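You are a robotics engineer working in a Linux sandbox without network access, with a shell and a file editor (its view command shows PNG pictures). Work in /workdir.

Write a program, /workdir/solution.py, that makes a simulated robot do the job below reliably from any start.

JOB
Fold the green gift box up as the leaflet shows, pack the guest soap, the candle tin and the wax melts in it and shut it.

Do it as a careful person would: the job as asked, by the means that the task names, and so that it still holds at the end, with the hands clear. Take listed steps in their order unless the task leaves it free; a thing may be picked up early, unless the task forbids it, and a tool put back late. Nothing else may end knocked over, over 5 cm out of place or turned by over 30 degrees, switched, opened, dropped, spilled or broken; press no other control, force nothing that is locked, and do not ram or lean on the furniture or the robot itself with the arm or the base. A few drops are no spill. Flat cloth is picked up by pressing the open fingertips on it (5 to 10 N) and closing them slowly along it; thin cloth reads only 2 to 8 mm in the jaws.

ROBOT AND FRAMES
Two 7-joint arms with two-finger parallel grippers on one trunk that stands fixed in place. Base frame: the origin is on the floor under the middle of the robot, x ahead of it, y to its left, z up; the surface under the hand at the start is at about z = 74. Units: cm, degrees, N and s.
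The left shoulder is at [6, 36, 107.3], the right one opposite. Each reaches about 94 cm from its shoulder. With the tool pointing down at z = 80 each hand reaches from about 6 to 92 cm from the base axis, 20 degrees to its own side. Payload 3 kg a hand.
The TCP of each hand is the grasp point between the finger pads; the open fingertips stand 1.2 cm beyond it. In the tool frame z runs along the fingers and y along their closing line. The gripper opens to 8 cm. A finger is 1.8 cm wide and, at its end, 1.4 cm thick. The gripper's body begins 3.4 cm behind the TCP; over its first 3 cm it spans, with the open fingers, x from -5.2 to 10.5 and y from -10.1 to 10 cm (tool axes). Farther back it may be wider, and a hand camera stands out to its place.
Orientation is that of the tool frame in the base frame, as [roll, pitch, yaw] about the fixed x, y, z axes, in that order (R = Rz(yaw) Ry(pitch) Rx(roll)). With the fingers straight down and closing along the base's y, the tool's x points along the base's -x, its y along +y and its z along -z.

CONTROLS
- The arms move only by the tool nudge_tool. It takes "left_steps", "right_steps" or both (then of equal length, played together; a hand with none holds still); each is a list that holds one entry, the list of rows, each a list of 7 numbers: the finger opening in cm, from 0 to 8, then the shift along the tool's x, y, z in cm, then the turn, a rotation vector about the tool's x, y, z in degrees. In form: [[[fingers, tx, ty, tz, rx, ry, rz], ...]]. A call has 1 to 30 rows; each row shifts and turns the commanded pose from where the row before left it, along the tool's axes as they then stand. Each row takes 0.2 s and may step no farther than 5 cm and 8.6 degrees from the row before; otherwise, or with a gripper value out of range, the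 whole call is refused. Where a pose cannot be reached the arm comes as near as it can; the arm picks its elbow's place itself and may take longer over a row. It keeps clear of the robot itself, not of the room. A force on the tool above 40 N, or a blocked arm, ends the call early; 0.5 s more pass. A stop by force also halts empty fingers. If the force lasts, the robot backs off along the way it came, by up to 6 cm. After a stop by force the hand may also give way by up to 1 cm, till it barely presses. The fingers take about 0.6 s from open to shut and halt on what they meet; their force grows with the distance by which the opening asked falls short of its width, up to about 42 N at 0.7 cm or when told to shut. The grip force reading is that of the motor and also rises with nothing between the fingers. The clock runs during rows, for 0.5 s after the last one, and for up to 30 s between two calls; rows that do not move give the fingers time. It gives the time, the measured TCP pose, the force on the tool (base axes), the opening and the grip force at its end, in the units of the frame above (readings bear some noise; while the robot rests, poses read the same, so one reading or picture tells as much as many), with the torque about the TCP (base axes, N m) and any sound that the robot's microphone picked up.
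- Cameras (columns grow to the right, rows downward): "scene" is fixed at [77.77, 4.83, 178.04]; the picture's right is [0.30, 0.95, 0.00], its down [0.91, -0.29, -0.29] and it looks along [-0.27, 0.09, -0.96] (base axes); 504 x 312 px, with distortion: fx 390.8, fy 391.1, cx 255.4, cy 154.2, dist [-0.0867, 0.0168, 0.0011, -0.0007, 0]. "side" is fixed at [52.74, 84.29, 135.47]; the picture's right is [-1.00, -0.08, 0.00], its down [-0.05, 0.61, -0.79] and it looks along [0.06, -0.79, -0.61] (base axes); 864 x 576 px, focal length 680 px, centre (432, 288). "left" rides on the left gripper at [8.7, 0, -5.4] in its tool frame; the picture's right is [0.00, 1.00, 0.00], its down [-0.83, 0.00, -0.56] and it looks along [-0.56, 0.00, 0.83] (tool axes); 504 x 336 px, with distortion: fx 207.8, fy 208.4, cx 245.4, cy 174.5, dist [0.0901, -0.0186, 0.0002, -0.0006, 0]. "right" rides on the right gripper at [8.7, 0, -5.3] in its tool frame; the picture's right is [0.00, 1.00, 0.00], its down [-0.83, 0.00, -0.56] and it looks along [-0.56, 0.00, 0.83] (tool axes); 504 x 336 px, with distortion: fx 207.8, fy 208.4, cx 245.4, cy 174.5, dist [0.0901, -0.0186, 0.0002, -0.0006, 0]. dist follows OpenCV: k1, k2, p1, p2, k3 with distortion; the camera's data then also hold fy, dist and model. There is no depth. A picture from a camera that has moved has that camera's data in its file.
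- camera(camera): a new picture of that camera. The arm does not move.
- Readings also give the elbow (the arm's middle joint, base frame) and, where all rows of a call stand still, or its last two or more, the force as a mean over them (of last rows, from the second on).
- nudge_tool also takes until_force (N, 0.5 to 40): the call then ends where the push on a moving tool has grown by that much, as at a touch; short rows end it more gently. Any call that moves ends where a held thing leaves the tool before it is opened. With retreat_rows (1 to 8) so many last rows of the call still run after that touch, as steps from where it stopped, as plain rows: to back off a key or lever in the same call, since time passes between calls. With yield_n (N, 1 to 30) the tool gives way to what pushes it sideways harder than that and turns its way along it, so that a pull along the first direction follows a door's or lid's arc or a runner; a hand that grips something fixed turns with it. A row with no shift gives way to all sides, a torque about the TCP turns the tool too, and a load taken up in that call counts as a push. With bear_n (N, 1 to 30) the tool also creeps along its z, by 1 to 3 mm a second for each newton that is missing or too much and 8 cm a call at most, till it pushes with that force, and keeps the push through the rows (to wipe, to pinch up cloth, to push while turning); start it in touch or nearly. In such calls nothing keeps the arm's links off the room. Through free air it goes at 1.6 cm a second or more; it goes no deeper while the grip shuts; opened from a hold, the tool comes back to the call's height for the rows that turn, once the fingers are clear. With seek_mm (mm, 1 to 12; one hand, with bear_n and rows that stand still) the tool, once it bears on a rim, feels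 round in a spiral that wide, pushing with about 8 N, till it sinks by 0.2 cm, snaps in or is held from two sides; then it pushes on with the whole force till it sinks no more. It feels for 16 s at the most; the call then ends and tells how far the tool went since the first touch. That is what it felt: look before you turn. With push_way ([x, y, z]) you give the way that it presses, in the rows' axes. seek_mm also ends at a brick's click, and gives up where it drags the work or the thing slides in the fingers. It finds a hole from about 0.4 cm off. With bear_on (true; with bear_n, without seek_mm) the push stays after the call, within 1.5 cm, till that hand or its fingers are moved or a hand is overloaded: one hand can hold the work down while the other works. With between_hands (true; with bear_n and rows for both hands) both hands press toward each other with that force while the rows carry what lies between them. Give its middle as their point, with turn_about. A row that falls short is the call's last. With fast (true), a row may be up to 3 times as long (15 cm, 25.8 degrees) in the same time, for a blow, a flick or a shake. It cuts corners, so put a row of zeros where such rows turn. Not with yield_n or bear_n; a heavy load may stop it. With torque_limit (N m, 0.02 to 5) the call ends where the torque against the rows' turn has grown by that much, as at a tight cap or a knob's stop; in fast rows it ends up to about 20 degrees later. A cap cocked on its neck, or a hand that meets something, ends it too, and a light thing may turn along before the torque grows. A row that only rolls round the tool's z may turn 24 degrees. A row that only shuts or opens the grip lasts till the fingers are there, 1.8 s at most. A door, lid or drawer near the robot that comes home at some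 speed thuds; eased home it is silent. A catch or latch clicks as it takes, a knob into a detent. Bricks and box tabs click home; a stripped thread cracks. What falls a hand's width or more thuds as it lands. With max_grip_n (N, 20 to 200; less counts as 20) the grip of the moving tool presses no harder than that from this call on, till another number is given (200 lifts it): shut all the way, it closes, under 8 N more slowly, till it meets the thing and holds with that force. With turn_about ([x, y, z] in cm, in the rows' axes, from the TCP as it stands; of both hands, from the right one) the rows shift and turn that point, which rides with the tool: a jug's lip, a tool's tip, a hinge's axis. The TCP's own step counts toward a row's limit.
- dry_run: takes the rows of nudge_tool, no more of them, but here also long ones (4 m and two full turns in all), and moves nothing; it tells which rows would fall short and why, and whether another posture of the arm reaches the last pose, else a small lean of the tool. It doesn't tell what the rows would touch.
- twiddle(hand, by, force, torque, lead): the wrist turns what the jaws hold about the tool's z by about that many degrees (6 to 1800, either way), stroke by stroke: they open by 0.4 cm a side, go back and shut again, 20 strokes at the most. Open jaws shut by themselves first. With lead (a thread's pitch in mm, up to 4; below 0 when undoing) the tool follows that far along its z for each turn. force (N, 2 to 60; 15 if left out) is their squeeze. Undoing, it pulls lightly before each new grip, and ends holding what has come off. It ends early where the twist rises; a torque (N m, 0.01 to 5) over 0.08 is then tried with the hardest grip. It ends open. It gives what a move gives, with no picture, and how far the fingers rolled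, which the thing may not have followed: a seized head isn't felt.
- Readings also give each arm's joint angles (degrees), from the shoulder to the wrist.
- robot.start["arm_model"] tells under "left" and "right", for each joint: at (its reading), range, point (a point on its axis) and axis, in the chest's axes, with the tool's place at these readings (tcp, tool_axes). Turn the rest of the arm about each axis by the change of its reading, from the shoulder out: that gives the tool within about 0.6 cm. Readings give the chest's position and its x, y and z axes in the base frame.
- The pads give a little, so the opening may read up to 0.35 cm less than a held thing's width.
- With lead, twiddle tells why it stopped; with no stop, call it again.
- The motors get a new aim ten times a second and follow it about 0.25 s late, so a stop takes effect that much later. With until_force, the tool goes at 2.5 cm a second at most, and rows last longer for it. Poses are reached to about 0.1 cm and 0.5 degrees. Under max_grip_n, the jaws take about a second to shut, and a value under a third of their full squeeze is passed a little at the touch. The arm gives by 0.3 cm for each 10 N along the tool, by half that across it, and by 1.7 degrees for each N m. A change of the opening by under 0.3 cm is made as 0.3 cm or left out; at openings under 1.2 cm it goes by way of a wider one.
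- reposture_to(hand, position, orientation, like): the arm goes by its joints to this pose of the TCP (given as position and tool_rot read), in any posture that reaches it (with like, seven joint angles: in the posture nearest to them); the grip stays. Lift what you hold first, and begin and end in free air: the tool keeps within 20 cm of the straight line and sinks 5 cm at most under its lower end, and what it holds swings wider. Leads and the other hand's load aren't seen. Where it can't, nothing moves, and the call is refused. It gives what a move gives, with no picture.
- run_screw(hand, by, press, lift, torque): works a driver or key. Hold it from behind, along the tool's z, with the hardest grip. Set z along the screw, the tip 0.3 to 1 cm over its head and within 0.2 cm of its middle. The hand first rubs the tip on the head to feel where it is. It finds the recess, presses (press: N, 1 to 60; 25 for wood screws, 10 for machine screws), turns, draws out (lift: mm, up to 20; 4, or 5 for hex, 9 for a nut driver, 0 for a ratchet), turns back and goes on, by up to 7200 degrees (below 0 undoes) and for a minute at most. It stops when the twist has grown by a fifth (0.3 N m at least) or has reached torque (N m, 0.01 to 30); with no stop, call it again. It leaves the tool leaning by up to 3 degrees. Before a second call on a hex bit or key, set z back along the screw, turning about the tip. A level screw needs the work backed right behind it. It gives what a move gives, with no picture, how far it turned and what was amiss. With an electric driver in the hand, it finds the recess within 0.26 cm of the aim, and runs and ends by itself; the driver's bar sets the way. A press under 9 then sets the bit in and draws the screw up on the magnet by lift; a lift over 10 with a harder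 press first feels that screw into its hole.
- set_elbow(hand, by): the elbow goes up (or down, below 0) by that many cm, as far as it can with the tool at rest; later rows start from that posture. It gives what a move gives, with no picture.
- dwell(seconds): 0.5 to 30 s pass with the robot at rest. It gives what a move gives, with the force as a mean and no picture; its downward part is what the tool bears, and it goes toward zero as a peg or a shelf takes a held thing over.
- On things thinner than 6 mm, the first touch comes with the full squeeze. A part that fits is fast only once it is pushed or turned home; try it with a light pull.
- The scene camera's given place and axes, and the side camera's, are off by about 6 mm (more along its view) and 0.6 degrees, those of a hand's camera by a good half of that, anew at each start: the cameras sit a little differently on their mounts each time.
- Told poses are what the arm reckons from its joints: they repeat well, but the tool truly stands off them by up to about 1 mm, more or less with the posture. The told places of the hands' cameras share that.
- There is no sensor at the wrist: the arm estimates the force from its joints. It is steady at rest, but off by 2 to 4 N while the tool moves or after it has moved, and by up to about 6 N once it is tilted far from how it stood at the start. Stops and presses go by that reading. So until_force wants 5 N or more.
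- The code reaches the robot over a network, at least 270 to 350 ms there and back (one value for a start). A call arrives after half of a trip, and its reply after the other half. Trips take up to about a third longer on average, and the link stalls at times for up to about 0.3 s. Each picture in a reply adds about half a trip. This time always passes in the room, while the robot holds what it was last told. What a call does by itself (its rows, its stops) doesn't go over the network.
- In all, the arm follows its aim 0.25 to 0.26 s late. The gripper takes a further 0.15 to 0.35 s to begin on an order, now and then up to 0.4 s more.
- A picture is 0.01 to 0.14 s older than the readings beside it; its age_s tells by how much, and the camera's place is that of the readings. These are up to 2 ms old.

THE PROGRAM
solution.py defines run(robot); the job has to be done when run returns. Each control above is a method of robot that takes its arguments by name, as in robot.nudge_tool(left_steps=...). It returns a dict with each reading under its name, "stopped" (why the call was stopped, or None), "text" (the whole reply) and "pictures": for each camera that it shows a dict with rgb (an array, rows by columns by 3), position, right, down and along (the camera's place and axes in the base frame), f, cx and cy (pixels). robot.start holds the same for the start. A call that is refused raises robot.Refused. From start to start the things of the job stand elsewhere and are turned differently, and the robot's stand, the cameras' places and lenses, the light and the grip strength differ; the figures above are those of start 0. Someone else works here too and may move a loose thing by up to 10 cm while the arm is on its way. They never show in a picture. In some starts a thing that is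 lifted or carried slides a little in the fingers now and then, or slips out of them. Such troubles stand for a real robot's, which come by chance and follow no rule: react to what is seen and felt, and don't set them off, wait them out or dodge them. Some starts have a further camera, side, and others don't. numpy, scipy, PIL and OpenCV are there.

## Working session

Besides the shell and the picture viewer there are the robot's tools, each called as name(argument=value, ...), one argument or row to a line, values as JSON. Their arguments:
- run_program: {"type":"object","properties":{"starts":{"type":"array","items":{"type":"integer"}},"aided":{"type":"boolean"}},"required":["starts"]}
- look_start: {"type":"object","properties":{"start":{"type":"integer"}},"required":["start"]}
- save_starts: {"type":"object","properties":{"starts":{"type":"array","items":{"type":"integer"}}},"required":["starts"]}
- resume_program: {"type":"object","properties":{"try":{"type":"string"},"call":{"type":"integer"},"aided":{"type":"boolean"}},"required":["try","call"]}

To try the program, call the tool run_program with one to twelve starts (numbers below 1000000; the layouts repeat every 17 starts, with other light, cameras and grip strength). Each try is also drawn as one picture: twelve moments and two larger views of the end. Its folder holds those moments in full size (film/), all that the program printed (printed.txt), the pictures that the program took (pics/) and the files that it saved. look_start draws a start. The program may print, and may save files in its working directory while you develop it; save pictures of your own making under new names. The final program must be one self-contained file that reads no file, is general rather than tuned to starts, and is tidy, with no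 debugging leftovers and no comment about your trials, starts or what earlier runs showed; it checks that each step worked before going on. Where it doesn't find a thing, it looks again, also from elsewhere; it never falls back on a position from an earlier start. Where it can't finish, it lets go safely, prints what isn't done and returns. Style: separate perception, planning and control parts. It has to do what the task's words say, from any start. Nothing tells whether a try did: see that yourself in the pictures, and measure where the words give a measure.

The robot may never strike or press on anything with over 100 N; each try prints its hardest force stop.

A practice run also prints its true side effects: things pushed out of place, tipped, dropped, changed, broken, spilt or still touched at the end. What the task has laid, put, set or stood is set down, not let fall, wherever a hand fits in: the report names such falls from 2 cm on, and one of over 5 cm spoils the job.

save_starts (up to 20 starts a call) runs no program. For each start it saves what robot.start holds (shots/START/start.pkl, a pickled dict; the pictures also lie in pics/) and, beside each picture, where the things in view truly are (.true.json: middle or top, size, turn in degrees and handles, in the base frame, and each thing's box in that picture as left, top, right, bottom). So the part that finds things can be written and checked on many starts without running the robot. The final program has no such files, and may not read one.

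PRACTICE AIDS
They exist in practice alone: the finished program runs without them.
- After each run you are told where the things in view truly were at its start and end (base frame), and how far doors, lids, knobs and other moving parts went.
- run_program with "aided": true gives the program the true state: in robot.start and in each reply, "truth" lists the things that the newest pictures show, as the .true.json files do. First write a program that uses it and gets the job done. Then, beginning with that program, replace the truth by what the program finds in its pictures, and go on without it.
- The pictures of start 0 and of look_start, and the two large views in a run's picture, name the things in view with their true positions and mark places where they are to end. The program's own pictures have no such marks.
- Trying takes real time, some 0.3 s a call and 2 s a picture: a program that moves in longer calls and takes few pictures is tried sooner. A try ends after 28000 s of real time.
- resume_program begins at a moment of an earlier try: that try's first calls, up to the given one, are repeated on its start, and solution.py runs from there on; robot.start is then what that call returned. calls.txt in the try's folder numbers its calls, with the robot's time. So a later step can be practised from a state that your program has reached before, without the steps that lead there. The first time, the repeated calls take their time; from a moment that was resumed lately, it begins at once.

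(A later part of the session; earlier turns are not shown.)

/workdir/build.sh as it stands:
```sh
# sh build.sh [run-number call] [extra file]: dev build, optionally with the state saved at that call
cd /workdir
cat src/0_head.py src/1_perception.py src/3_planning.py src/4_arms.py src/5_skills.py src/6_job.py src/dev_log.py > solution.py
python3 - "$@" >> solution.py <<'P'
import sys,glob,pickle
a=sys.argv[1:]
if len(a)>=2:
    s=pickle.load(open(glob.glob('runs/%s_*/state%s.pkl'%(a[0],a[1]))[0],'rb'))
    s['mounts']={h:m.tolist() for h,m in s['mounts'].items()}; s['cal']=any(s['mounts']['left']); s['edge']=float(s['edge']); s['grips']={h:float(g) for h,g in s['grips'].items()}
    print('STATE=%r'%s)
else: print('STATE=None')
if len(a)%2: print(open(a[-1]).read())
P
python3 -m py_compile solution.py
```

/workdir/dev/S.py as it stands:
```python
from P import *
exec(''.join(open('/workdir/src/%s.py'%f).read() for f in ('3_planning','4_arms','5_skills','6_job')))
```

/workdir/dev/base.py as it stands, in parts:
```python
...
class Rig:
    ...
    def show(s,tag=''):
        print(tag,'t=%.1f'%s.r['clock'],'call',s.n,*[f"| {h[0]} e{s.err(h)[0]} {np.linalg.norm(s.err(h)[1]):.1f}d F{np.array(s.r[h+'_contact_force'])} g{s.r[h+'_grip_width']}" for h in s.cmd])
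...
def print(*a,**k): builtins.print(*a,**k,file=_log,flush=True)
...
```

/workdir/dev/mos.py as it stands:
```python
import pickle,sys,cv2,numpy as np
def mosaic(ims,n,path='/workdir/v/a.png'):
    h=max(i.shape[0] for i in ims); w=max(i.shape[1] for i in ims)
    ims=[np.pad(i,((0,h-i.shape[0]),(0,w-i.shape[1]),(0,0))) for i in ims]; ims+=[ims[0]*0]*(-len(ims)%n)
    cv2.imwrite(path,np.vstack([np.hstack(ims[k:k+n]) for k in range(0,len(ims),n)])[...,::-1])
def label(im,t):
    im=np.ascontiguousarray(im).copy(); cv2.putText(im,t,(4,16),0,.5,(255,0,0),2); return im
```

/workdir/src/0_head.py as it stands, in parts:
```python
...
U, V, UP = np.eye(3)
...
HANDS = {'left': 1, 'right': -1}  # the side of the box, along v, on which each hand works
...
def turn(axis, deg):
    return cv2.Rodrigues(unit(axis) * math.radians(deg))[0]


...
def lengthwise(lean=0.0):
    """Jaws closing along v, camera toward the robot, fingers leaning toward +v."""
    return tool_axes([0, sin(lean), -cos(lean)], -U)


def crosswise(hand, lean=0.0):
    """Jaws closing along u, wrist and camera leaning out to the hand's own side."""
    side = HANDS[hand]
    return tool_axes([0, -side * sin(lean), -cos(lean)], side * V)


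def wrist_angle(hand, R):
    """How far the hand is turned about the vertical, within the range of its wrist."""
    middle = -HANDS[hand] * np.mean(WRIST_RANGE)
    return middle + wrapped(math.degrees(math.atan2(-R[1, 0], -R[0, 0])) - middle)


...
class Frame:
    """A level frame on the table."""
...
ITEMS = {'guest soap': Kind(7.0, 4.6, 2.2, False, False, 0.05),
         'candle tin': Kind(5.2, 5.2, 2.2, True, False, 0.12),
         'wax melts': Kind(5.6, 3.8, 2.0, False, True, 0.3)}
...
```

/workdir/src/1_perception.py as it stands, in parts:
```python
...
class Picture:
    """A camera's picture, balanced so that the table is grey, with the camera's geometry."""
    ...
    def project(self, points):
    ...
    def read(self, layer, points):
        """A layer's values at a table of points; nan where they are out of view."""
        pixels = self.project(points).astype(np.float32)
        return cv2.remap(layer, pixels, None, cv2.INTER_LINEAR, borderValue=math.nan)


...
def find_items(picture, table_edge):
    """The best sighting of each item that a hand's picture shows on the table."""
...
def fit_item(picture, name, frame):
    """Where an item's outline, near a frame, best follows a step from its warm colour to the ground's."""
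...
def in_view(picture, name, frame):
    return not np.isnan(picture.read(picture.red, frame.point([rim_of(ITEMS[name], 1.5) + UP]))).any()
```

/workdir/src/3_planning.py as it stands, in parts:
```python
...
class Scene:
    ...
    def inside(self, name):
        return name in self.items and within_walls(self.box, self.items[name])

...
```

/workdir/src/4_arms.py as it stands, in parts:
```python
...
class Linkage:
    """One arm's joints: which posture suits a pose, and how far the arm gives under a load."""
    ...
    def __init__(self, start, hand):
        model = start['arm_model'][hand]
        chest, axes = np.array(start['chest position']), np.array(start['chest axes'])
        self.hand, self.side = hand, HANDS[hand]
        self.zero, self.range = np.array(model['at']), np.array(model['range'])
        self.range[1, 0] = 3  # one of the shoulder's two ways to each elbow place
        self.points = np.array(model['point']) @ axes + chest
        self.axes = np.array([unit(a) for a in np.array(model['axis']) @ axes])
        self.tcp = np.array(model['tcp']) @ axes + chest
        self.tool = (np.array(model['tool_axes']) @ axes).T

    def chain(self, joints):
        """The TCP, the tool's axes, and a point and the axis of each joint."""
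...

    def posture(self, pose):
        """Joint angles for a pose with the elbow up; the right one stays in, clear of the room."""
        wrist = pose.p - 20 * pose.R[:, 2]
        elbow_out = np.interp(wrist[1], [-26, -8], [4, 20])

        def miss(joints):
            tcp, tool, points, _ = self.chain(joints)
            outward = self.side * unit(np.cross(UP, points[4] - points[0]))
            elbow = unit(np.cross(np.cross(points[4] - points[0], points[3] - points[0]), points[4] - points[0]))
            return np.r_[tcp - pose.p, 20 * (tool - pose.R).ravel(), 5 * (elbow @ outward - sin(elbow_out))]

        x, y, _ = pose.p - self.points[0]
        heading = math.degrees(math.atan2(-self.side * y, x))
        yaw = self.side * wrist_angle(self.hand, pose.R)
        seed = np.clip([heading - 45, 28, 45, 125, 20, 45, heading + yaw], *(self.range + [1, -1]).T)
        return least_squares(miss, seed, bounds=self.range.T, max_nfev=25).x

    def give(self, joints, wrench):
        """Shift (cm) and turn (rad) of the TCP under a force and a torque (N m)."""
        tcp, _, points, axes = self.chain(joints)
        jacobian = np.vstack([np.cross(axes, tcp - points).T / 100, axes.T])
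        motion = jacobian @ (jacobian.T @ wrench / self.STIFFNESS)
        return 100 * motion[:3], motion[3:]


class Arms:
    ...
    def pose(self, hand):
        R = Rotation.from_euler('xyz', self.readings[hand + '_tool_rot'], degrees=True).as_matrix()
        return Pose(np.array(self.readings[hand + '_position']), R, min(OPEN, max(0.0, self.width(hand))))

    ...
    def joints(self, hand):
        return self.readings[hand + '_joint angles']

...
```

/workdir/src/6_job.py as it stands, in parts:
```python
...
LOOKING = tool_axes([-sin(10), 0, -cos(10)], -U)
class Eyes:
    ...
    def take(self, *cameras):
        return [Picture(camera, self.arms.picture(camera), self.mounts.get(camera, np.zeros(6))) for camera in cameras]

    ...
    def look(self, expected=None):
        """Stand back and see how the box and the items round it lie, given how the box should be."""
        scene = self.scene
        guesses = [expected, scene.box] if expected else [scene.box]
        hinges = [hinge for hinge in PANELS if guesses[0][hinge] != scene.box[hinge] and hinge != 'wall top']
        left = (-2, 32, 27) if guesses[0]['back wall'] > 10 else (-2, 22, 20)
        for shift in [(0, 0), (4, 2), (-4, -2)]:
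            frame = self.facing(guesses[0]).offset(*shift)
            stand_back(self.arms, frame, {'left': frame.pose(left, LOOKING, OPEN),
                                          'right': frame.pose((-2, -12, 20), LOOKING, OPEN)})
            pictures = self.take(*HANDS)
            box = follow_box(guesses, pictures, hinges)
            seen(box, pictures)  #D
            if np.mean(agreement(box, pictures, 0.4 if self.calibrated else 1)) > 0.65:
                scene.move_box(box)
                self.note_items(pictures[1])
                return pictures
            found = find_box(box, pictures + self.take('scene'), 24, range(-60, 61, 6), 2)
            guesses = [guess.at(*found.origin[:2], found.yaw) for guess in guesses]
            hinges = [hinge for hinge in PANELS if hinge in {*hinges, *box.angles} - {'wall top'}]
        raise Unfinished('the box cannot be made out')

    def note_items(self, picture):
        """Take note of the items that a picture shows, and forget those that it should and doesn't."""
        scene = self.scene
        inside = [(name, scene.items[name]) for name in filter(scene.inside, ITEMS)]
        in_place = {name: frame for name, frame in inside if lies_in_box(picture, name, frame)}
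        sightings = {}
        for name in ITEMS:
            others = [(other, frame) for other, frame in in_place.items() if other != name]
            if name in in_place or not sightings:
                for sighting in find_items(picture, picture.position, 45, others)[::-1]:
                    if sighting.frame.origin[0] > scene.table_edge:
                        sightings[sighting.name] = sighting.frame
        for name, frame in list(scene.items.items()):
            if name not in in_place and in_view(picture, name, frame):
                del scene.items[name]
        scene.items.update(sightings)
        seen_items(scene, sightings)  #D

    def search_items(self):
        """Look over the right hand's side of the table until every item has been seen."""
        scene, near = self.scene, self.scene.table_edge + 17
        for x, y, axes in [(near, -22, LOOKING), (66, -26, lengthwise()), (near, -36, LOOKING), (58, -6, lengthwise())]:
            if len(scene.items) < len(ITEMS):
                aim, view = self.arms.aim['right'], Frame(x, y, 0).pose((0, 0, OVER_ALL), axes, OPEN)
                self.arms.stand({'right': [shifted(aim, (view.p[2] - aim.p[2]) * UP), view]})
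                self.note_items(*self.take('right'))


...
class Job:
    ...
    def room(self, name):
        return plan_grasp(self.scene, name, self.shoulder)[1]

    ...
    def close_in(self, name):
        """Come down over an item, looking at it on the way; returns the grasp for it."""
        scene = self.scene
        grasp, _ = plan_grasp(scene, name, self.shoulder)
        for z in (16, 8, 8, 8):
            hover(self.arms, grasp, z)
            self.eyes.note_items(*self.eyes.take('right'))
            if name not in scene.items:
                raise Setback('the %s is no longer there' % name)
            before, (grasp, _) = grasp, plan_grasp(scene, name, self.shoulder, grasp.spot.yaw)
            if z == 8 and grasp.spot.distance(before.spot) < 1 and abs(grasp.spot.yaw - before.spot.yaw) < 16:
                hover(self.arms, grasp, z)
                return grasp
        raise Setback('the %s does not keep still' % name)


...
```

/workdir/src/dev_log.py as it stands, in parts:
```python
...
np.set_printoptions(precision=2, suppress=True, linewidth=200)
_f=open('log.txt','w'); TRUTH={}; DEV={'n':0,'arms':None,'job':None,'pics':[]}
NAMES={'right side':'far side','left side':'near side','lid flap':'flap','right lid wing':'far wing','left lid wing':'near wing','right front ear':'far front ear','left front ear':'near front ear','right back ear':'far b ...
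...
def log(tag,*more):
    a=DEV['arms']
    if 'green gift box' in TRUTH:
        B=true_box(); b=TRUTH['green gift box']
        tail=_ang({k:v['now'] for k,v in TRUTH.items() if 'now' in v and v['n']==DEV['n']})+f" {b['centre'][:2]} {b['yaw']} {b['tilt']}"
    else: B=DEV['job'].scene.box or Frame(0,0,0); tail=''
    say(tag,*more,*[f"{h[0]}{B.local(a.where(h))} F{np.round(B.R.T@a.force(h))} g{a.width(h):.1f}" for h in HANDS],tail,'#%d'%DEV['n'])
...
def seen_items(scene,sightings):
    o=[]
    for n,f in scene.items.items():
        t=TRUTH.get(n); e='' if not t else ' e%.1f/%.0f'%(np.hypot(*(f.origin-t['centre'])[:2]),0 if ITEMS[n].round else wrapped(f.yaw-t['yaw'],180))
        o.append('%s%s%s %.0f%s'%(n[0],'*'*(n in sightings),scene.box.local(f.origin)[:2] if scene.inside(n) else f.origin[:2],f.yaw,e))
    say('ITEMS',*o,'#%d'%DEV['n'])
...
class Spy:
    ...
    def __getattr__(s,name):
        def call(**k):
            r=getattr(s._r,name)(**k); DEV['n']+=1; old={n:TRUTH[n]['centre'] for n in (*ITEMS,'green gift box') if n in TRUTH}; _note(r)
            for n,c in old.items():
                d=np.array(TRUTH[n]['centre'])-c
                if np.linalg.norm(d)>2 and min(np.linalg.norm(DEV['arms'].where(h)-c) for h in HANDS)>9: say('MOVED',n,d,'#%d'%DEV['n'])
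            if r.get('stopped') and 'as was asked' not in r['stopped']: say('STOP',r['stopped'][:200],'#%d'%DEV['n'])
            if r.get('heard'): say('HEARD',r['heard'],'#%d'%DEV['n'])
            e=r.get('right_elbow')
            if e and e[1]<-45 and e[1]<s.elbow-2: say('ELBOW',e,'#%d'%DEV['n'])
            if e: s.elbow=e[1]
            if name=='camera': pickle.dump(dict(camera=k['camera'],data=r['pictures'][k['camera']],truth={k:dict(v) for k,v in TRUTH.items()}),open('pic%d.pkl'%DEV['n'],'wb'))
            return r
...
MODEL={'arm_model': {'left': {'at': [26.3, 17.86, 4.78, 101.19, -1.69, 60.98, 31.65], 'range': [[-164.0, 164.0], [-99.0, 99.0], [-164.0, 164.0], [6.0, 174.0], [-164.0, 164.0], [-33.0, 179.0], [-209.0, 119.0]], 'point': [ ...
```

```bash
cd /workdir && cat > dev/ed.py <<'E'
def edit(path, *pairs):
    path='/workdir/src/'+path; s=open(path).read()
    for a,b in zip(pairs[::2],pairs[1::2]):
        assert s.count(a)==1,(path,a,s.count(a))
        s=s.replace(a,b)
    open(path,'w').write(s)
def between(path,a,b,new):
    path='/workdir/src/'+path; s=open(path).read(); i=s.index(a); j=s.index(b,i) if b else len(s)
    open(path,'w').write(s[:i]+new+s[j:])
E
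cd dev && python3 - <<'E'
from ed import *
between('6_job.py','    def note_items(','    def search_items','''    def note_items(self, picture, names):
        """Take note of where a picture shows these items; forget one that it should show and doesn't."""
        items, sightings = self.scene.items, find_items(picture, self.scene.table_edge)
        for name in names:
            if name in sightings:
                items[name] = sightings[name]
            elif name in items and in_view(picture, name, items[name]):
                del items[name]
        seen_items(self.scene, sightings)  #D

    def glance(self, *names):
        """Look with the right hand, from where it is, at these items and at those outside the box."""
        self.note_items(*self.take('right'), [name for name in ITEMS if name in names or not self.scene.inside(name)])

''')
edit('6_job.py','self.note_items(pictures[1])','self.note_items(pictures[1], ITEMS)',
"                self.note_items(*self.take('right'))","                self.glance()",
"self.eyes.note_items(*self.eyes.take('right'))","self.eyes.glance(name)")
between('4_arms.py','    def posture(','    def give','''    def posture(self, pose):
        """Joint angles for a pose with the elbow straight up, where it is clear of the room."""

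        def miss(joints):
            tcp, tool, _, _ = self.chain(joints)
            return np.r_[tcp - pose.p, 20 * (tool - pose.R).ravel(), 0.1 * joints[2]]

        x, y, _ = pose.p - self.points[0]
        heading = math.degrees(math.atan2(-self.side * y, x))
        seed = [heading, 10, 0, 125, 0, 45, heading + self.side * wrist_angle(self.hand, pose.R)]
        return least_squares(miss, np.clip(seed, *(self.range + [1, -1]).T), bounds=self.range.T, max_nfev=25).x

''')
edit('4_arms.py',"        self.range[1, 0] = 3  # one of the shoulder's two ways to each elbow place\n","")
edit('dev_log.py',"            e=r.get('right_elbow')\n","            e=r.get('right_elbow')\n            if e: _q.write('%d %s %s %s\\n'%(DEV['n'],name,*['%s e%s p%s'%(np.round(r[h+'_joint angles']).astype(int).tolist(),np.round(r[h+'_elbow']).astype(int).tolist(),np.round(r[h+'_position']).astype(int).tolist()) for h in HANDS])); _q.flush()\n",
"_f=open('log.txt','w');","_f=open('log.txt','w'); _q=open('q.txt','w');","e[1]<-45","e[1]<-40")
E
cat > t_post.py <<'E'
from S import *
exec(open('/workdir/src/dev_log.py').read().split('\nMODEL=')[-1].join(['MODEL=','']))
for X in (41.5,50,60.6):
  b=Frame(X,6,0); print(X)
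  for tag,h,at,R in [('look','left',(-2,22,20),LOOKING),('look2','left',(-2,32,27),LOOKING),('wing','left',(8,25.6,0),crosswise('left',24)),('side','left',(9,0,0),crosswise('left',24)),('flap','left',(0,31,0),lengthwise()),('flap','left',(0,31,2),lengthwise(-22)),('flap','left',(0,31,2),lengthwise(22)),('lift','left',(0,18,20),lengthwise(32)),('behind','left',(0,37,5),crosswise('left',32)),('cradle','left',(0,6,5),crosswise('left',25)@turn(UP,-90)),
     ('look','right',(-2,-12,20),LOOKING),('wing','right',(-8,21,0),crosswise('right',24)),('side','right',(-9,-4,0),crosswise('right',24)),('roll','right',(0,-15,3),lengthwise(22)),('front','right',(0,-14,8),crosswise('right',38))]:
    L=Linkage(MODEL,h); p=b.pose(at,R,8); q=L.posture(p); t,_,pts,_=L.chain(q); print('  ',tag,h,q.round().astype(int),pts[3].round(),'%.1f'%np.linalg.norm(t-p.p))
E
python3 t_post.py
```

```text
41.5
   look left [ 12 -19   0 157   3  52  11] [  4.  37. 140.] 0.0
   look2 left [ -3 -28   0 153  -1  65  -3] [ -2.  36. 139.] 0.0
   wing left [   3   26    0  140   63   27 -147] [ 27.  35. 132.] 0.0
   side left [  35   33    0  126   73   20 -125] [ 26.  22. 129.] 0.0
   flap left [ -2  20   0 160   0   0  -1] [ 24.  37. 134.] 0.0
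   flap left [ -3  16   0 154  63  25 -64] [ 23.  37. 135.] 0.0
   flap left [  0  16   0 154 -66  24  64] [ 22.  36. 136.] 0.0
   lift left [ 31  -9   0 148 -31  62  51] [  9.  34. 140.] 0.0
   behind left [ -20   13    0  150   50   41 -156] [ 20.  41. 136.] 0.0
   cradle left [ 35  15   0 147  83  20 -45] [ 19.  27. 136.] 0.0
   look right [ 40  -2   0 139   8  51  34] [ 11. -32. 139.] 0.0
   wing right [ 70  48   0 103  52  10 -70] [ 16.  -9. 122.] 0.0
   side right [  59   28    0  135  111   13 -140] [ 17. -17. 131.] 0.0
   roll right [ 40  21   0 143  84  17 -41] [ 20. -24. 134.] 0.0
   front right [  34   12    0  146   94   31 -144] [ 18. -28. 136.] 0.0
50
   look left [ 10  -5   0 142   2  53   9] [ 12.  35. 140.] 0.0
   look2 left [ -3 -12   0 138   0  64  -2] [  7.  36. 140.] 0.0
   wing left [   2   33    0  126   52   31 -135] [ 30.  35. 129.] 0.0
   side left [  28   40    0  114   57   25 -114] [ 29.  23. 126.] 0.0
   flap left [ -1  25   0 146   0   9  -1] [ 27.  36. 132.] 0.0
   flap left [ -4  23   0 141  52  28 -53] [ 26.  37. 133.] 0.0
   flap left [  1  23   0 141 -54  28  52] [ 26.  36. 133.] 0.0
   lift left [ 26   3   0 134 -33  62  46] [ 15.  32. 138.] 0.0
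   behind left [ -17   21    0  137   47   44 -148] [ 24.  42. 134.] 0.0
   cradle left [ 28  22   0 136  67  24 -35] [ 23.  27. 133.] 0.0
   look right [ 34   8   0 126   7  55  30] [ 16. -29. 137.] 0.0
   wing right [ 61  52   0  94  43  17 -68] [ 20. -10. 120.] 0.0
   side right [  50   32    0  129   90   15 -127] [ 21. -18. 130.] 0.0
   roll right [ 32  27   0 132  65  20 -30] [ 24. -25. 132.] 0.0
   front right [  27   20    0  134   81   34 -136] [ 23. -28. 134.] 0.0
60.6
   look left [  8  11   0 121   2  58   7] [ 20.  34. 137.] 0.0
   look2 left [ -2   5   0 118   0  67  -2] [ 17.  36. 138.] 0.0
   wing left [   0   44    0  104   40   39 -123] [ 34.  36. 124.] 0.0
   side left [  22   52    0   92   42   34 -102] [ 34.  25. 121.] 0.0
   flap left [ -1  34   0 125   0  21  -1] [ 31.  36. 129.] 0.0
   flap left [ -5  33   0 122  41  35 -41] [ 30.  38. 129.] 0.0
   flap left [  2  32   0 122 -42  34  40] [ 30.  35. 130.] 0.0
   lift left [ 21  17   0 114 -33  65  40] [ 22.  30. 135.] 0.0
   behind left [ -15   32    0  117   43   49 -139] [ 29.  42. 130.] 0.0
   cradle left [ 21  32   0 118  51  30 -24] [ 28.  27. 130.] 0.0
   look right [ 28  22   0 105   5  62  25] [ 23. -27. 133.] 0.0
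   wing right [ 53  61   0  76  33  27 -65] [ 25. -11. 115.] 0.0
   side right [  41   38    0  117   67   20 -112] [ 26. -19. 127.] 0.0
   roll right [ 25  36   0 115  48  27 -18] [ 29. -25. 128.] 0.0
   front right [  21   31    0  117   68   38 -126] [ 28. -28. 130.] 0.0
```

```bash
cd /workdir && sh build.sh
```

```text
(no output)
```

run_program(
  starts=[6,13,8],
  aided=true,
)

```text
start 6: the program ran to its end; ended at 941 s after 457 calls; force stops 1, the hardest at 45 N; side effects: none; picture: runs/082_start6/film.png
truly, at the start (base frame, cm): green gift box middle [58.0, -5.0, 74.1], turned -2.0 degrees; guest soap middle [44.0, -22.3, 75.1], turned -26.0 degrees; green gift box inside top [58.0, -4.8, 74.3], turned -2.0 degrees; candle tin middle [64.4, -35.8, 75.1], turned -15.0 degrees; wax melts middle [46.7, -32.6, 75.0], turned 111.0 degrees; green gift box back wall middle [58.5, 6.2, 74.1], turned to -0.0 degrees (shut 90.0, open 0.0); green gift box right back ear middle [69.1, 5.7, 74.1], turned to 0.0 degrees (shut 90.0, open 0.0); green gift box right side middle [68.7, -5.4, 74.1], turned to -0.0 degrees (shut 90.0, open 0.0); green gift box lid middle [58.9, 16.8, 74.1], turned to 0.0 degrees (shut 90.0, open 0.0); green gift box left back ear middle [47.8, 6.6, 74.1], turned to 0.0 degrees (shut 90.0, open 0.0); green gift box right lid wing middle [68.6, 16.7, 74.1], turned to 0.0 degrees (shut 90.0, open 0.0); green gift box left side middle [47.4, -4.5, 74.1], turned to -0.0 degrees (shut 90.0, open 0.0); green gift box left lid wing middle [49.3, 17.6, 74.1], turned to 0.0 degrees (shut 90.0, open 0.0); green gift box front wall middle [57.5, -16.2, 74.1], turned to -0.0 degrees (shut 90.0, open 0.0); gift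 box leaflet middle [89.5, 11.9, 87.3], turned -103.0 degrees; green gift box right front ear middle [68.2, -16.7, 74.1], turned to -0.0 degrees (shut 90.0, open 0.0)
truly, at the end (base frame, cm): green gift box middle [51.8, 7.0, 74.1], turned 4.0 degrees; guest soap middle [53.9, 10.0, 75.4], turned -85.0 degrees; green gift box inside top [51.8, 7.2, 74.3], turned 4.0 degrees; candle tin middle [52.4, 3.0, 75.4], turned -10.0 degrees; wax melts middle [48.5, 9.0, 75.3], turned -176.0 degrees; green gift box lid flap middle [49.8, 32.9, 88.3], turned to 61.3 degrees (shut 90.0, open 0.0); green gift box wall top middle [52.4, -1.3, 79.2], turned to 78.3 degrees (shut 90.0, open 0.0); green gift box inner wall middle [52.4, -0.9, 76.8], turned to 100.7 degrees (shut 90.0, open 0.0); green gift box front wall middle [52.5, -1.6, 76.7], turned to 89.6 degrees (shut 90.0, open 0.0); green gift box left front ear middle [47.2, -1.7, 76.7], turned to 89.6 degrees (shut 90.0, open 0.0); green gift box right front ear middle [57.7, -0.9, 76.7], turned to 89.6 degrees (shut 90.0, open 0.0); green gift box left side middle [43.6, 6.4, 76.7], turned to 88.8 degrees (shut 90.0, open 0.0); green gift box left lid wing middle [42.7, 25.1, 83.3], turned to 89.7 degrees (shut 90.0, open 0.0); green gift box right side middle [60.0, 7.6, 76.7], turned to 88.8 degrees (shut 90.0, open 0.0); green gift box lid middle [50.3, 26.5, 81.5], turned to 2.9 degrees (shut 90.0, open 0.0); green gift box right lid wing middle [58.0, 26.2, 83.3], turned to 91.3 degrees (shut 90.0, open 0.0)
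truly, parts that move: green gift box back wall turns from 90 (shut) to 0 (open) degrees: -0 at the start, -0.6 to 32.3 on the way, 32.3 at the end; green gift box right back ear turns from 90 (shut) to 0 (open) degrees: 0 at the start, -17.4 to 168.1 on the way, 89.7 at the end; green gift box right side turns from 90 (shut) to 0 (open) degrees: -0 at the start, -0 to 145.1 on the way, 88.8 at the end; green gift box lid turns from 90 (shut) to 0 (open) degrees: 0 at the start, -0.9 to 14.5 on the way, 2.9 at the end; green gift box left back ear turns from 90 (shut) to 0 (open) degrees: 0 at the start, -9.5 to 168.7 on the way, 88 at the end; green gift box right lid wing turns from 90 (shut) to 0 (open) degrees: 0 at the start, 0 to 165.3 on the way, 91.3 at the end; green gift box left side turns from 90 (shut) to 0 (open) degrees: -0 at the start, -0 to 141.5 on the way, 88.8 at the end; green gift box left lid wing turns from 90 (shut) to 0 (open) degrees: 0 at the start, 0 to 163.5 on the way, 89.7 at the end
Setback: stopped in row 4 (right hand): the force on the tool passed its limit at 45 N (the readings are from after the stop); the commanded pose is now the measured one
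Setback: the guest soap is nowhere to be seen
Setback: the guest soap is nowhere to be seen
Setback: the guest soap is nowhere to be seen
Setback: the guest soap is nowhere to be seen
Setback: the guest soap is nowhere to be seen
Setback: the guest soap is nowhere to be seen
Setback: the guest soap is nowhere to be seen
Setback: the guest soap is nowhere to be seen
Setback: the guest soap is nowhere to be seen
Stopped: could not pack the box. Not done: pack the guest soap, shut the box.

start 13: the program ran to its end; ended at 282 s after 135 calls; force stops 0; side effects: none; picture: runs/082_start13/film.png
truly, at the start (base frame, cm): green gift box middle [46.4, 10.0, 74.1], turned -7.0 degrees; guest soap middle [43.7, -23.3, 75.1], turned 124.0 degrees; green gift box inside top [46.5, 10.1, 74.3], turned -7.0 degrees; candle tin middle [57.9, -13.5, 75.1], turned 131.0 degrees; wax melts middle [70.6, -15.6, 75.0], turned 172.0 degrees; green gift box back wall middle [47.8, 21.1, 74.1], turned to -0.0 degrees (shut 90.0, open 0.0); green gift box right back ear middle [58.4, 19.7, 74.1], turned to 0.0 degrees (shut 90.0, open 0.0); green gift box right side middle [57.0, 8.7, 74.1], turned to -0.0 degrees (shut 90.0, open 0.0); green gift box left back ear middle [37.3, 22.3, 74.1], turned to 0.0 degrees (shut 90.0, open 0.0); green gift box left side middle [35.9, 11.3, 74.1], turned to -0.0 degrees (shut 90.0, open 0.0); green gift box lid middle [49.1, 31.6, 74.1], turned to 0.0 degrees (shut 90.0, open 0.0); green gift box right lid wing middle [58.7, 30.8, 74.1], turned to 0.0 degrees (shut 90.0, open 0.0); green gift box front wall middle [45.1, -1.1, 74.1], turned to -0.0 degrees (shut 90.0, open 0.0); green gift box right front ear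 middle [55.6, -2.5, 74.1], turned to -0.0 degrees (shut 90.0, open 0.0); green gift box inner wall middle [44.4, -6.7, 74.1], turned to 0.0 degrees (shut 90.0, open 0.0); green gift box wall top middle [44.7, -3.9, 74.1], turned to -0.0 degrees (shut 90.0, open 0.0)
truly, at the end (base frame, cm): green gift box middle [42.8, 5.6, 74.2], turned 0.0 degrees; guest soap middle [43.7, -23.3, 75.1], turned 124.0 degrees; green gift box inside top [42.8, 5.8, 74.3], turned 0.0 degrees; candle tin middle [61.3, -22.2, 75.1], turned 131.0 degrees; wax melts middle [70.6, -15.6, 75.0], turned 172.0 degrees; green gift box right side middle [53.4, 5.7, 74.7], turned to 13.3 degrees (shut 90.0, open 0.0); green gift box left side middle [32.3, 5.6, 75.0], turned to 20.4 degrees (shut 90.0, open 0.0); green gift box left front ear middle [32.3, -5.7, 75.0], turned to 0.1 degrees (shut 90.0, open 0.0); green gift box right back ear middle [53.3, 16.8, 74.7], turned to 0.0 degrees (shut 90.0, open 0.0); green gift box right front ear middle [53.4, -5.6, 74.7], turned to 0.1 degrees (shut 90.0, open 0.0); green gift box front wall middle [42.8, -5.5, 74.2], turned to 0.0 degrees (shut 90.0, open 0.0); green gift box wall top middle [42.9, -8.4, 74.2], turned to 0.0 degrees (shut 90.0, open 0.0); green gift box back wall middle [42.7, 16.8, 74.1], turned to -0.0 degrees (shut 90.0, open 0.0); green gift box inner wall middle [42.9, -11.2, 74.2], turned to 0.0 degrees (shut 90.0, open 0.0); green gift box left back ear middle [32.2, 16.7, 75.0], turned to 0.0 degrees (shut 90.0, open 0.0); green gift box right lid wing middle [50.4, 27.8, 76.1], turned to 90.4 degrees (shut 90.0, open 0.0)
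truly, parts that move: green gift box back wall turns from 90 (shut) to 0 (open) degrees: -0 at the start, -0.1 to -0 on the way, -0 at the end; green gift box right back ear turns from 90 (shut) to 0 (open) degrees: 0 at the start, 0 to 0 on the way, 0 at the end; green gift box right side turns from 90 (shut) to 0 (open) degrees: -0 at the start, -0 to 35.3 on the way, 13.3 at the end; green gift box left back ear turns from 90 (shut) to 0 (open) degrees: 0 at the start, 0 to 0 on the way, 0 at the end; green gift box left side turns from 90 (shut) to 0 (open) degrees: -0 at the start, -0 to 47.9 on the way, 20.4 at the end; green gift box lid turns from 90 (shut) to 0 (open) degrees: 0 at the start, 0 to 0 on the way, 0 at the end; green gift box right lid wing turns from 90 (shut) to 0 (open) degrees: 0 at the start, 0 to 164 on the way, 90.4 at the end; green gift box front wall turns from 90 (shut) to 0 (open) degrees: -0 at the start, -0 to 0.1 on the way, 0 at the end
Setback: left hand out of reach, approached as far as the arm can: row 8 (row 8: joint 6, 7 at its end (1 is at the shoulder); short by 0.5 cm and 1.0 degrees)
Stopped: left hand out of reach, approached as far as the arm can: row 3 (row 3: joint 6, 7 at its end (1 is at the shoulder); short by 0.7 cm and 1.0 degrees). Not done: fold the box, pack the guest soap, pack the candle tin, pack the wax melts, shut the box.

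start 8: the program ran to its end; ended at 715 s after 336 calls; force stops 3, the hardest at 52 N; side effects: none; picture: runs/082_start8/film.png
truly, at the start (base frame, cm): green gift box middle [61.9, 11.9, 74.1], turned -6.0 degrees; guest soap middle [81.9, -11.3, 75.1], turned 96.0 degrees; green gift box inside top [61.9, 12.1, 74.3], turned -6.0 degrees; candle tin middle [52.3, -14.1, 75.1], turned -71.0 degrees; wax melts middle [67.1, -20.7, 75.0], turned -128.0 degrees; green gift box back wall middle [63.1, 23.1, 74.1], turned to -0.0 degrees (shut 90.0, open 0.0); green gift box lid middle [64.2, 33.6, 74.1], turned to 0.0 degrees (shut 90.0, open 0.0); green gift box right back ear middle [73.7, 21.9, 74.1], turned to 0.0 degrees (shut 90.0, open 0.0); green gift box right lid wing middle [73.8, 33.0, 74.1], turned to 0.0 degrees (shut 90.0, open 0.0); green gift box left back ear middle [52.5, 24.1, 74.1], turned to 0.0 degrees (shut 90.0, open 0.0); green gift box left lid wing middle [54.7, 35.0, 74.1], turned to 0.0 degrees (shut 90.0, open 0.0); green gift box lid flap middle [65.3, 43.8, 74.1], turned to 0.0 degrees (shut 90.0, open 0.0); green gift box right side middle [72.5, 10.8, 74.1], turned to 0.0 degrees (shut 90.0, open 0.0); green gift box left side middle [51.3, 13.1, 74.1], turned to 0.0 degrees (shut 90.0, open 0.0); green gift box inner wall middle [60.1, -4.8, 74.1], turned to 0.0 degrees (shut 90.0, open 0.0); green gift box wall top middle [60.4, -2.0, 74.1], turned to -0.0 degrees (shut 90.0, open 0.0)
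truly, at the end (base frame, cm): green gift box middle [63.0, 16.5, 74.2], turned 3.0 degrees; guest soap middle [72.7, -35.0, 75.1], turned 96.0 degrees; green gift box inside top [63.0, 16.6, 74.3], turned 3.0 degrees; candle tin middle [52.6, -23.1, 75.1], turned -71.0 degrees; wax melts middle [67.6, -23.9, 75.0], turned -128.0 degrees; green gift box inner wall middle [63.6, 5.5, 81.1], turned to 27.9 degrees (shut 90.0, open 0.0); green gift box wall top middle [63.7, 4.7, 78.4], turned to 31.0 degrees (shut 90.0, open 0.0); green gift box left front ear middle [57.6, 7.8, 77.3], turned to 90.1 degrees (shut 90.0, open 0.0); green gift box front wall middle [63.6, 6.3, 76.1], turned to 51.7 degrees (shut 90.0, open 0.0); green gift box left lid wing middle [54.4, 38.2, 76.1], turned to 98.9 degrees (shut 90.0, open 0.0); green gift box right front ear middle [69.2, 8.4, 77.2], turned to 88.7 degrees (shut 90.0, open 0.0); green gift box lid middle [61.8, 38.3, 74.1], turned to 0.0 degrees (shut 90.0, open 0.0); green gift box left back ear middle [56.5, 24.4, 77.2], turned to 91.2 degrees (shut 90.0, open 0.0); green gift box right lid wing middle [69.4, 39.0, 76.1], turned to 91.6 degrees (shut 90.0, open 0.0); green gift box right back ear middle [68.4, 25.1, 77.2], turned to 89.3 degrees (shut 90.0, open 0.0); green gift box back wall middle [62.4, 27.6, 74.1], turned to -0.0 degrees (shut 90.0, open 0.0)
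truly, parts that move: green gift box back wall turns from 90 (shut) to 0 (open) degrees: -0 at the start, -0 to -0 on the way, -0 at the end; green gift box lid turns from 90 (shut) to 0 (open) degrees: 0 at the start, 0 to 0 on the way, 0 at the end; green gift box right back ear turns from 90 (shut) to 0 (open) degrees: 0 at the start, -14 to 166.8 on the way, 89.3 at the end; green gift box right lid wing turns from 90 (shut) to 0 (open) degrees: 0 at the start, 0 to 165.5 on the way, 91.6 at the end; green gift box left back ear turns from 90 (shut) to 0 (open) degrees: 0 at the start, -7 to 167.3 on the way, 91.2 at the end; green gift box left lid wing turns from 90 (shut) to 0 (open) degrees: 0 at the start, 0 to 168.3 on the way, 98.9 at the end; green gift box lid flap turns from 90 (shut) to 0 (open) degrees: 0 at the start, 0 to 45.6 on the way, 19.4 at the end; green gift box right side turns from 90 (shut) to 0 (open) degrees: 0 at the start, 0 to 143.8 on the way, 78.4 at the end
Setback: right hand out of reach, approached as far as the arm can: row 7 (row 7: the arm would meet the other arm; short by 1.4 cm and 1.0 degrees)
Setback: right hand out of reach, approached as far as the arm can: row 7 (row 7: the arm would meet the other arm; short by 1.3 cm and 1.0 degrees)
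Setback: stopped in row 4 (right hand): the force on the tool passed its limit at 42 N (the readings are from after the stop); the commanded pose is now the measured one
Setback: stopped in row 4 (right hand): the force on the tool passed its limit at 42 N (the readings are from after the stop); the commanded pose is now the measured one
Setback: stopped in row 3 (right hand): the force on the tool passed its limit at 52 N (the readings are from after the stop); the commanded pose is now the measured one
Stopped: could not lock the front wall. Not done: fold the box, pack the guest soap, pack the candle tin, pack the wax melts, shut the box.
```

```bash
cd /workdir; cat > show.sh <<'E'
# sh show.sh run_start [regex] [width]: lines of a run's log
d=/workdir/runs/$1; [ -d $d ] || d=$(ls -d /workdir/runs/$1_*)
grep -E "${2:-^(==|SEEN|ITEMS|STOP|SETB|MOVED|HEARD|OFF|SHORT|ELBOW|REFUSED|END|Trace|  |[A-Za-z]*Error)}" $d/log.txt | sed -E 's/\. /,/g; s/  +/ /g; s/\[ /[/g; s/\.\]/]/g; s/ \]/]/g; s/ ([FN](BE|FE|w))=(8[6-9]|9[0-3])//g; s/ ([FN]S|FW)=(89|90)//g; s/the commanded p.*#/#/; s/-0,/0,/g' | cut -c1-${3:-170}
E
sh show.sh 082_start6 '^(SEEN|ITEMS.*\*.*e[1-9]|STOP|SETB|MOVED|HEARD|OFF|SHORT|ELBOW|REFUSED|END|== (pack|lock))' | head -36; sh show.sh 082_start6 '^(ITEMS|gripped|down)' | tail -52 | head -16
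```

```text
SEEN 0.86 [58.06 -5.02] -2.3 err [0.06 -0.02] -0.3 #5
SEEN 0.98 [58.08 -4.91] -2.5 err [0.08 0.09] -0.5 #12
SEEN 0.98 [58.11 -4.9] -2.4 err [0.11 0.1] -0.4 #29
OFF left [-0.29 0.32 -0.71] [13, -5, -3,146, 0, 39, 8] #36
OFF left [-0.3 0.27 -0.71] [13, -3, -3,141, 2, 53, 7] #37
SEEN 0.98 [51.22 4.08] -1.5 err [0.12 0.08] -0.5 #40
OFF left [-0.34 0.35 -0.73] [26, 29, 3,131, -4, 20, 31] #42
SEEN 0.98 [50.39 5.34] -2.0 err [0.09 0.04] 0.0 #50
OFF left [-0.22 0.36 -0.76] [18, 17, -24, 126, 41, 50,-128] #52
SEEN 0.98 [50.86 5.2] -1.2 Fw=18 Nw=17 err [0.06 0.1] -0.2 #73
SEEN 0.89 [51.84 5.14] 0.9 err [0.04 0.14] -0.1 #92
SEEN 0.94 [51.5 4.8] 1.9 FS=14 NS=19 err [0.1 0.1] -0.1 #116
SEEN 0.92 [51.61 4.81] 4.4 FS=79 Fw=94 NS=75 err [0.21 0.11] -0.6 FFE=6 #133
SEEN 0.89 [51.52 4.83] 4.5 FS=76 NS=74 err [0.12 0.13] -0.5 FFE=6 #152
SEEN 0.87 [51.65 4.75] 4.5 FFE=76 FS=76 NS=76 err [0.05 0.15] -0.5 FFE=-15 #171
SEEN 0.86 [51.63 4.76] 4.3 FFE=76 FS=76 F=21 IW=8 NS=76 WT=9 err [0.03 0.16] 0.3 FFE=-15 IW=-12 WT=9 #192
OFF left [0.02 0.09 -0.87] [13, -5, -1,146, 0, 39, 16] #201
OFF left [0.01 0.03 -0.87] [13, -4, -1,142, 4, 52, 14] #202
SEEN 0.86 [51.67 4.78] 4.3 FFE=76 FS=76 F=20 FW=40 IW=9 NS=76 WT=9 err [0.07 0.18] 0.3 FFE=-15 IW=-13 WT=8 #204
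== lock the front wall 0 #204 t=439
OFF left [0.01 0.09 -0.89] [18, 2, 3,141, 0, 37,-65] #205
STOP stopped in row 4 (right hand): the force on the tool passed its limit at 45 N (the readings are from after the stop); #218
SETBACK stopped in row 4 (right hand): the force on the tool passed its limit at 45 N (the readings are from l[0.1 8.63 4.81] F[-2, 0, 6] g5.3 r[0.08 -6.83 5.14] F[1,1,5]
SEEN 0.80 [51.69 6.57] 4.0 FFE=80 FS=78 F=22 FW=47 IW=3 NS=78 WT=28 err [0.09 0.07] -0.0 FFE=-11 FW=-4 IW=-28 WT=4 #223
== lock the front wall 1 #223 t=479
STOP stopped in row 2 (right hand): the held thing left the tool; #251
HEARD click, click #256
SEEN 0.79 [52.29 7.1] 4.4 LOCKED F=24 err [0.39 0.1] 0.4 F=4 IW=-10 WT=10 #262
SEEN 0.90 [52.05 7.05] 4.5 LOCKED BW=35 F=62 err [0.25 0.05] 0.5 IW=-11 WT=11 #287
== pack the box 0 #287 t=639
SEEN 0.88 [52.07 7.07] 4.5 LOCKED BW=35 F=62 err [0.27 0.07] 0.5 IW=-11 WT=11 #307
== pack the box 1 #307 t=688
SEEN 0.87 [52.08 7.05] 4.5 LOCKED BW=35 F=62 err [0.28 0.05] 0.5 IW=-11 WT=11 #325
== pack the box 2 #325 t=730
ITEMS w*[46.82 -32.66] 110 e0.1/-1 g*[2.54 3.21] 98 e0.6/3 c*[0.5 -3.16] 0 e1.0/0 #328
ELBOW [2.51, -41.31, 139.31] #329
ITEMS w[46.73 -32.31] 108 e0.3/-3 g*[2.54 3.21] 98 e0.6/3 #325
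ITEMS w*[46.82 -32.66] 110 e0.1/-1 g*[2.54 3.21] 98 e0.6/3 c*[0.5 -3.16] 0 e1.0/0 #328
ITEMS w*[46.74 -32.51] 112 e0.1/1 g[2.54 3.21] 98 e0.6/3 c[0.5 -3.16] 0 e1.0/0 #332
ITEMS w*[46.73 -32.37] 112 e0.2/1 g[2.54 3.21] 98 e0.6/3 c[0.5 -3.16] 0 e1.0/0 #334
gripped l[-1.97 32.01 27.04] F[0,0,-0] g8.0 r[-7.78 -38.79 0.9] F[-1,0, 2] g3.7 BW=32 F=61 IW=101 L=3 WT=78 [51.8, 7.0] 4.0 0 #337
down l[-1.97 32.01 27.04] F[-1, 0, 0] g8.0 r[-3.45 2.24 1.23] F[1,0,1] g3.7 BW=32 F=61 IW=101 WT=78 [51.8, 7.0] 4.0 0 #342
ITEMS w*[-3.21 2.55] 4 e0.4/0 #348
ITEMS w*[-3.21 2.55] 4 e0.4/0 #350
ITEMS w[-3.21 2.55] 4 e0.4/0 #352
ITEMS w[-3.21 2.55] 4 e0.4/0 #354
ITEMS w*[-3.21 2.55] 4 e0.4/0 #356
ITEMS w*[-3.11 2.61] 4 e0.5/0 #360
ITEMS w*[-3.11 2.61] 4 e0.5/0 #362
ITEMS w[-3.11 2.61] 4 e0.5/0 #364
ITEMS w[-3.11 2.61] 4 e0.5/0 #366
ITEMS w*[-3.11 2.61] 4 e0.5/0 #368
```

```bash
cd /workdir/dev && cat > v_pic.py <<'E'
from P import *
def load(run,n):
    d=pickle.load(open(glob.glob(f'/workdir/runs/{run}/pic{n}.pkl')[0],'rb')); return Picture(d['camera'],d['data']),d['truth']
if __name__=='__main__':
  ims=[]
  for a in sys.argv[1:]:
    run,n=a.split(':'); p,t=load(run,n); ims.append(label(p.data['rgb'][:250],a))
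  mosaic(ims,2)
E
python3 - <<'E'
from v_pic import *
ims=[]
for n in (307,325,348):
    p,t=load('082_start6',n); print([(k,round(float(fit_item(p,k,Frame(*t[k]['centre'][:2],t[k]['yaw'])).score),2)) for k in ITEMS])
    c=p.project(np.array([52,7,76.])).astype(int); sl=np.s_[max(0,c[1]-90):c[1]+90,c[0]-90:c[0]+90]
    ims+=[cv2.resize(p.data['rgb'][:241][sl],(360,360)),cv2.resize(cv2.applyColorMap(np.uint8(np.clip(p.warmth[sl]*600+80,0,255)),cv2.COLORMAP_JET)[...,::-1],(360,360))]
mosaic(ims[2:],4)
E
cd ..; sh show.sh 082_start6 '#(20[5-9]|21[0-9])$' 200 | cut -d' ' -f1-40 | tail -9; sh show.sh 082_start8 '^(SEEN|STOP|SETB|MOVED|HEARD|SHORT|REFUSED|== (lock|br.*wing))' 150| tail -22
```

```text
[('guest soap', 0.99), ('candle tin', 0.68), ('wax melts', 0.0)]
[('guest soap', 0.9), ('candle tin', 0.98), ('wax melts', 0.0)]
[('guest soap', 0.66), ('candle tin', 0.97), ('wax melts', 0.98)]
ears pressed l[0.21 8.69 4.98] F[-2, 2,14] g6.0 r[-1.91 -11.84 20.15] F[0,0,2] g8.0 FS=84 IW=22 NS=84 WT=1 [51.6, 4.6] 4.0 0 #210
ears pressed l[0.16 8.71 4.61] F[-3, 2,15] g5.2 r[-1.92 -11.84 20.15] F[0,0,2] g8.0 IW=22 WT=1 [51.6, 4.6] 4.0 0 #211
over l[0.07 8.65 4.61] F[-3,0,15] g5.2 r[-0.01 -8.64 5.92] F[-2,-3, 2] g5.2 FFE=95 FW=91 IW=47 NFE=96 WT=28 [51.7, 4.6] 4.0 0 #213
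(-6.5, 5.7, 8, 4) l[0.07 8.68 4.61] F[-2, 0,15] g5.2 r[0.02 -8.12 5.81] F[0,1,6] g4.0 IW=54 WT=32 [51.7, 4.6] 4.0 0 #214
(-6.6, 5, 4, 2.8) l[0.07 8.69 4.61] F[-2, 1,15] g5.2 r[0.04 -7.59 5.28] F[0, 2, 6] g2.8 FW=87 IW=61 WT=44 [51.7, 4.6] 4.0 0 #215
(-6.6, 4.3, 0, 2.3) l[0.06 8.7 4.62] F[-2, 1,14] g5.2 r[0.04 -7.33 5.16] F[-4, 1,17] g2.4 FW=91 IW=62 WT=46 [51.7, 4.6] 4.0 0 #216
(-6.3, 3.9, 0, 2.6) l[0.05 8.71 4.61] F[-2, 1,14] g5.2 r[0.06 -7.18 5.14] F[-5,-2,26] g2.8 FW=91 IW=59 WT=47 [51.7, 4.6] 4.0 0 #217
STOP stopped in row 4 (right hand): the force on the tool passed its limit at 45 N (the readings are from after the stop); #218
SETBACK stopped in row 4 (right hand): the force on the tool passed its limit at 45 N (the readings are from l[0.1 8.63 4.81] F[-2, 0, 6] g5.3 r[0.08 -6.83 5.14] F[1,1,5] g3.6 FS=88 IW=57 NS=88 WT=45 
SETBACK right hand out of reach, approached as far as the arm can: row 7 (row 7: the arm would meet the othe l[-2.22 21.93 19.99] F[-2, 2,-0] g8.0 r[-
SEEN 0.92 [63.21 6.49] 4.5 FS=75 F=20 IW=6 NS=75 Nw=99 WT=11 err [0.01 -0.01] 0.5 IW=-14 WT=11 #252
SEEN 0.93 [63.2 6.51] 4.5 FS=75 F=20 IW=5 NS=74 Nw=99 WT=13 err [0, 0.01] 0.5 IW=-15 WT=12 #258
SHORT right hand out of reach, approached as far as the arm can: row 7 (row 7: the arm would meet the other arm; short by 1.3 cm and 1.0 degrees) #259
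SETBACK right hand out of reach, approached as far as the arm can: row 7 (row 7: the arm would meet the othe l[-2.23 22, 20,] F[-1, 0,-0] g8.0 r[-4.69
SEEN 0.93 [63.2 6.5] 4.5 FS=75 F=20 IW=3 NS=75 Nw=99 WT=13 err [0,-0] 0.5 IW=-16 WT=13 #263
SEEN 0.92 [63.19 6.5] 4.5 FS=75 F=20 IW=2 NS=74 Nw=99 WT=14 err [-0.01 0,] 0.5 IW=-17 WT=14 #269
SEEN 0.92 [63.3 6.55] 4.5 FS=75 F=20 FW=41 IW=3 NS=75 Nw=99 WT=14 err [0, 0.05] 0.5 IW=-18 WT=13 #280
== lock the front wall 0 #280 t=593
STOP stopped in row 4 (right hand): the force on the tool passed its limit at 42 N (the readings are from after the stop); #294
SETBACK stopped in row 4 (right hand): the force on the tool passed its limit at 42 N (the readings are from l[0.06 8.36 4.8] F[-2, 0, 6] g5.4 r[0.09 
SEEN 0.86 [62.74 11.66] 3.2 FFE=79 FS=73 F=17 FW=47 IW=62 NBE=94 NFE=80 NS=80 Nw=99 WT=48 err [-0.26 0.06] -0.8 FFE=-9 FW=-4 IW=34 NFE=-10 WT=19 #299
== lock the front wall 1 #299 t=634
STOP stopped in row 4 (right hand): the force on the tool passed its limit at 42 N (the readings are from after the stop); #313
SETBACK stopped in row 4 (right hand): the force on the tool passed its limit at 42 N (the readings are from l[0.18 8.57 4.77] F[-2,0, 6] g5.4 r[-0.39
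SEEN 0.91 [63.04 13.45] 3.3 FFE=84 FS=77 F=17 FW=48 IW=51 NFE=82 NS=77 Nw=98 WT=47 err [-0.06 0.05] 0.3 FFE=-5 IW=23 NFE=-7 WT=16 #318
== lock the front wall 2 #318 t=675
STOP stopped in row 3 (right hand): the force on the tool passed its limit at 52 N (the readings are from after the stop); #331
SETBACK stopped in row 3 (right hand): the force on the tool passed its limit at 52 N (the readings are from l[0.09 8.55 4.72] F[-3, 1, 6] g5.3 r[-0.0
MOVED green gift box [-0.2 3, 0.1] #332
SEEN 0.92 [62.98 16.51] 3.1 FFE=83 FS=77 F=20 FW=51 IW=30 NFE=82 NS=77 Nw=99 WT=29 err [-0.02 0.01] 0.1 FFE=-6 NFE=-8 #336
STOPPED could not lock the front wall l[-2.23 18.96 19.95] F[-2, 2, 0] g8.0 r[-2.11 -15.08 19.82] F[-1,-1,-3] g8.0 FW=52 IW=28 Nw=99 WT=31 [63.0, 16.5
```

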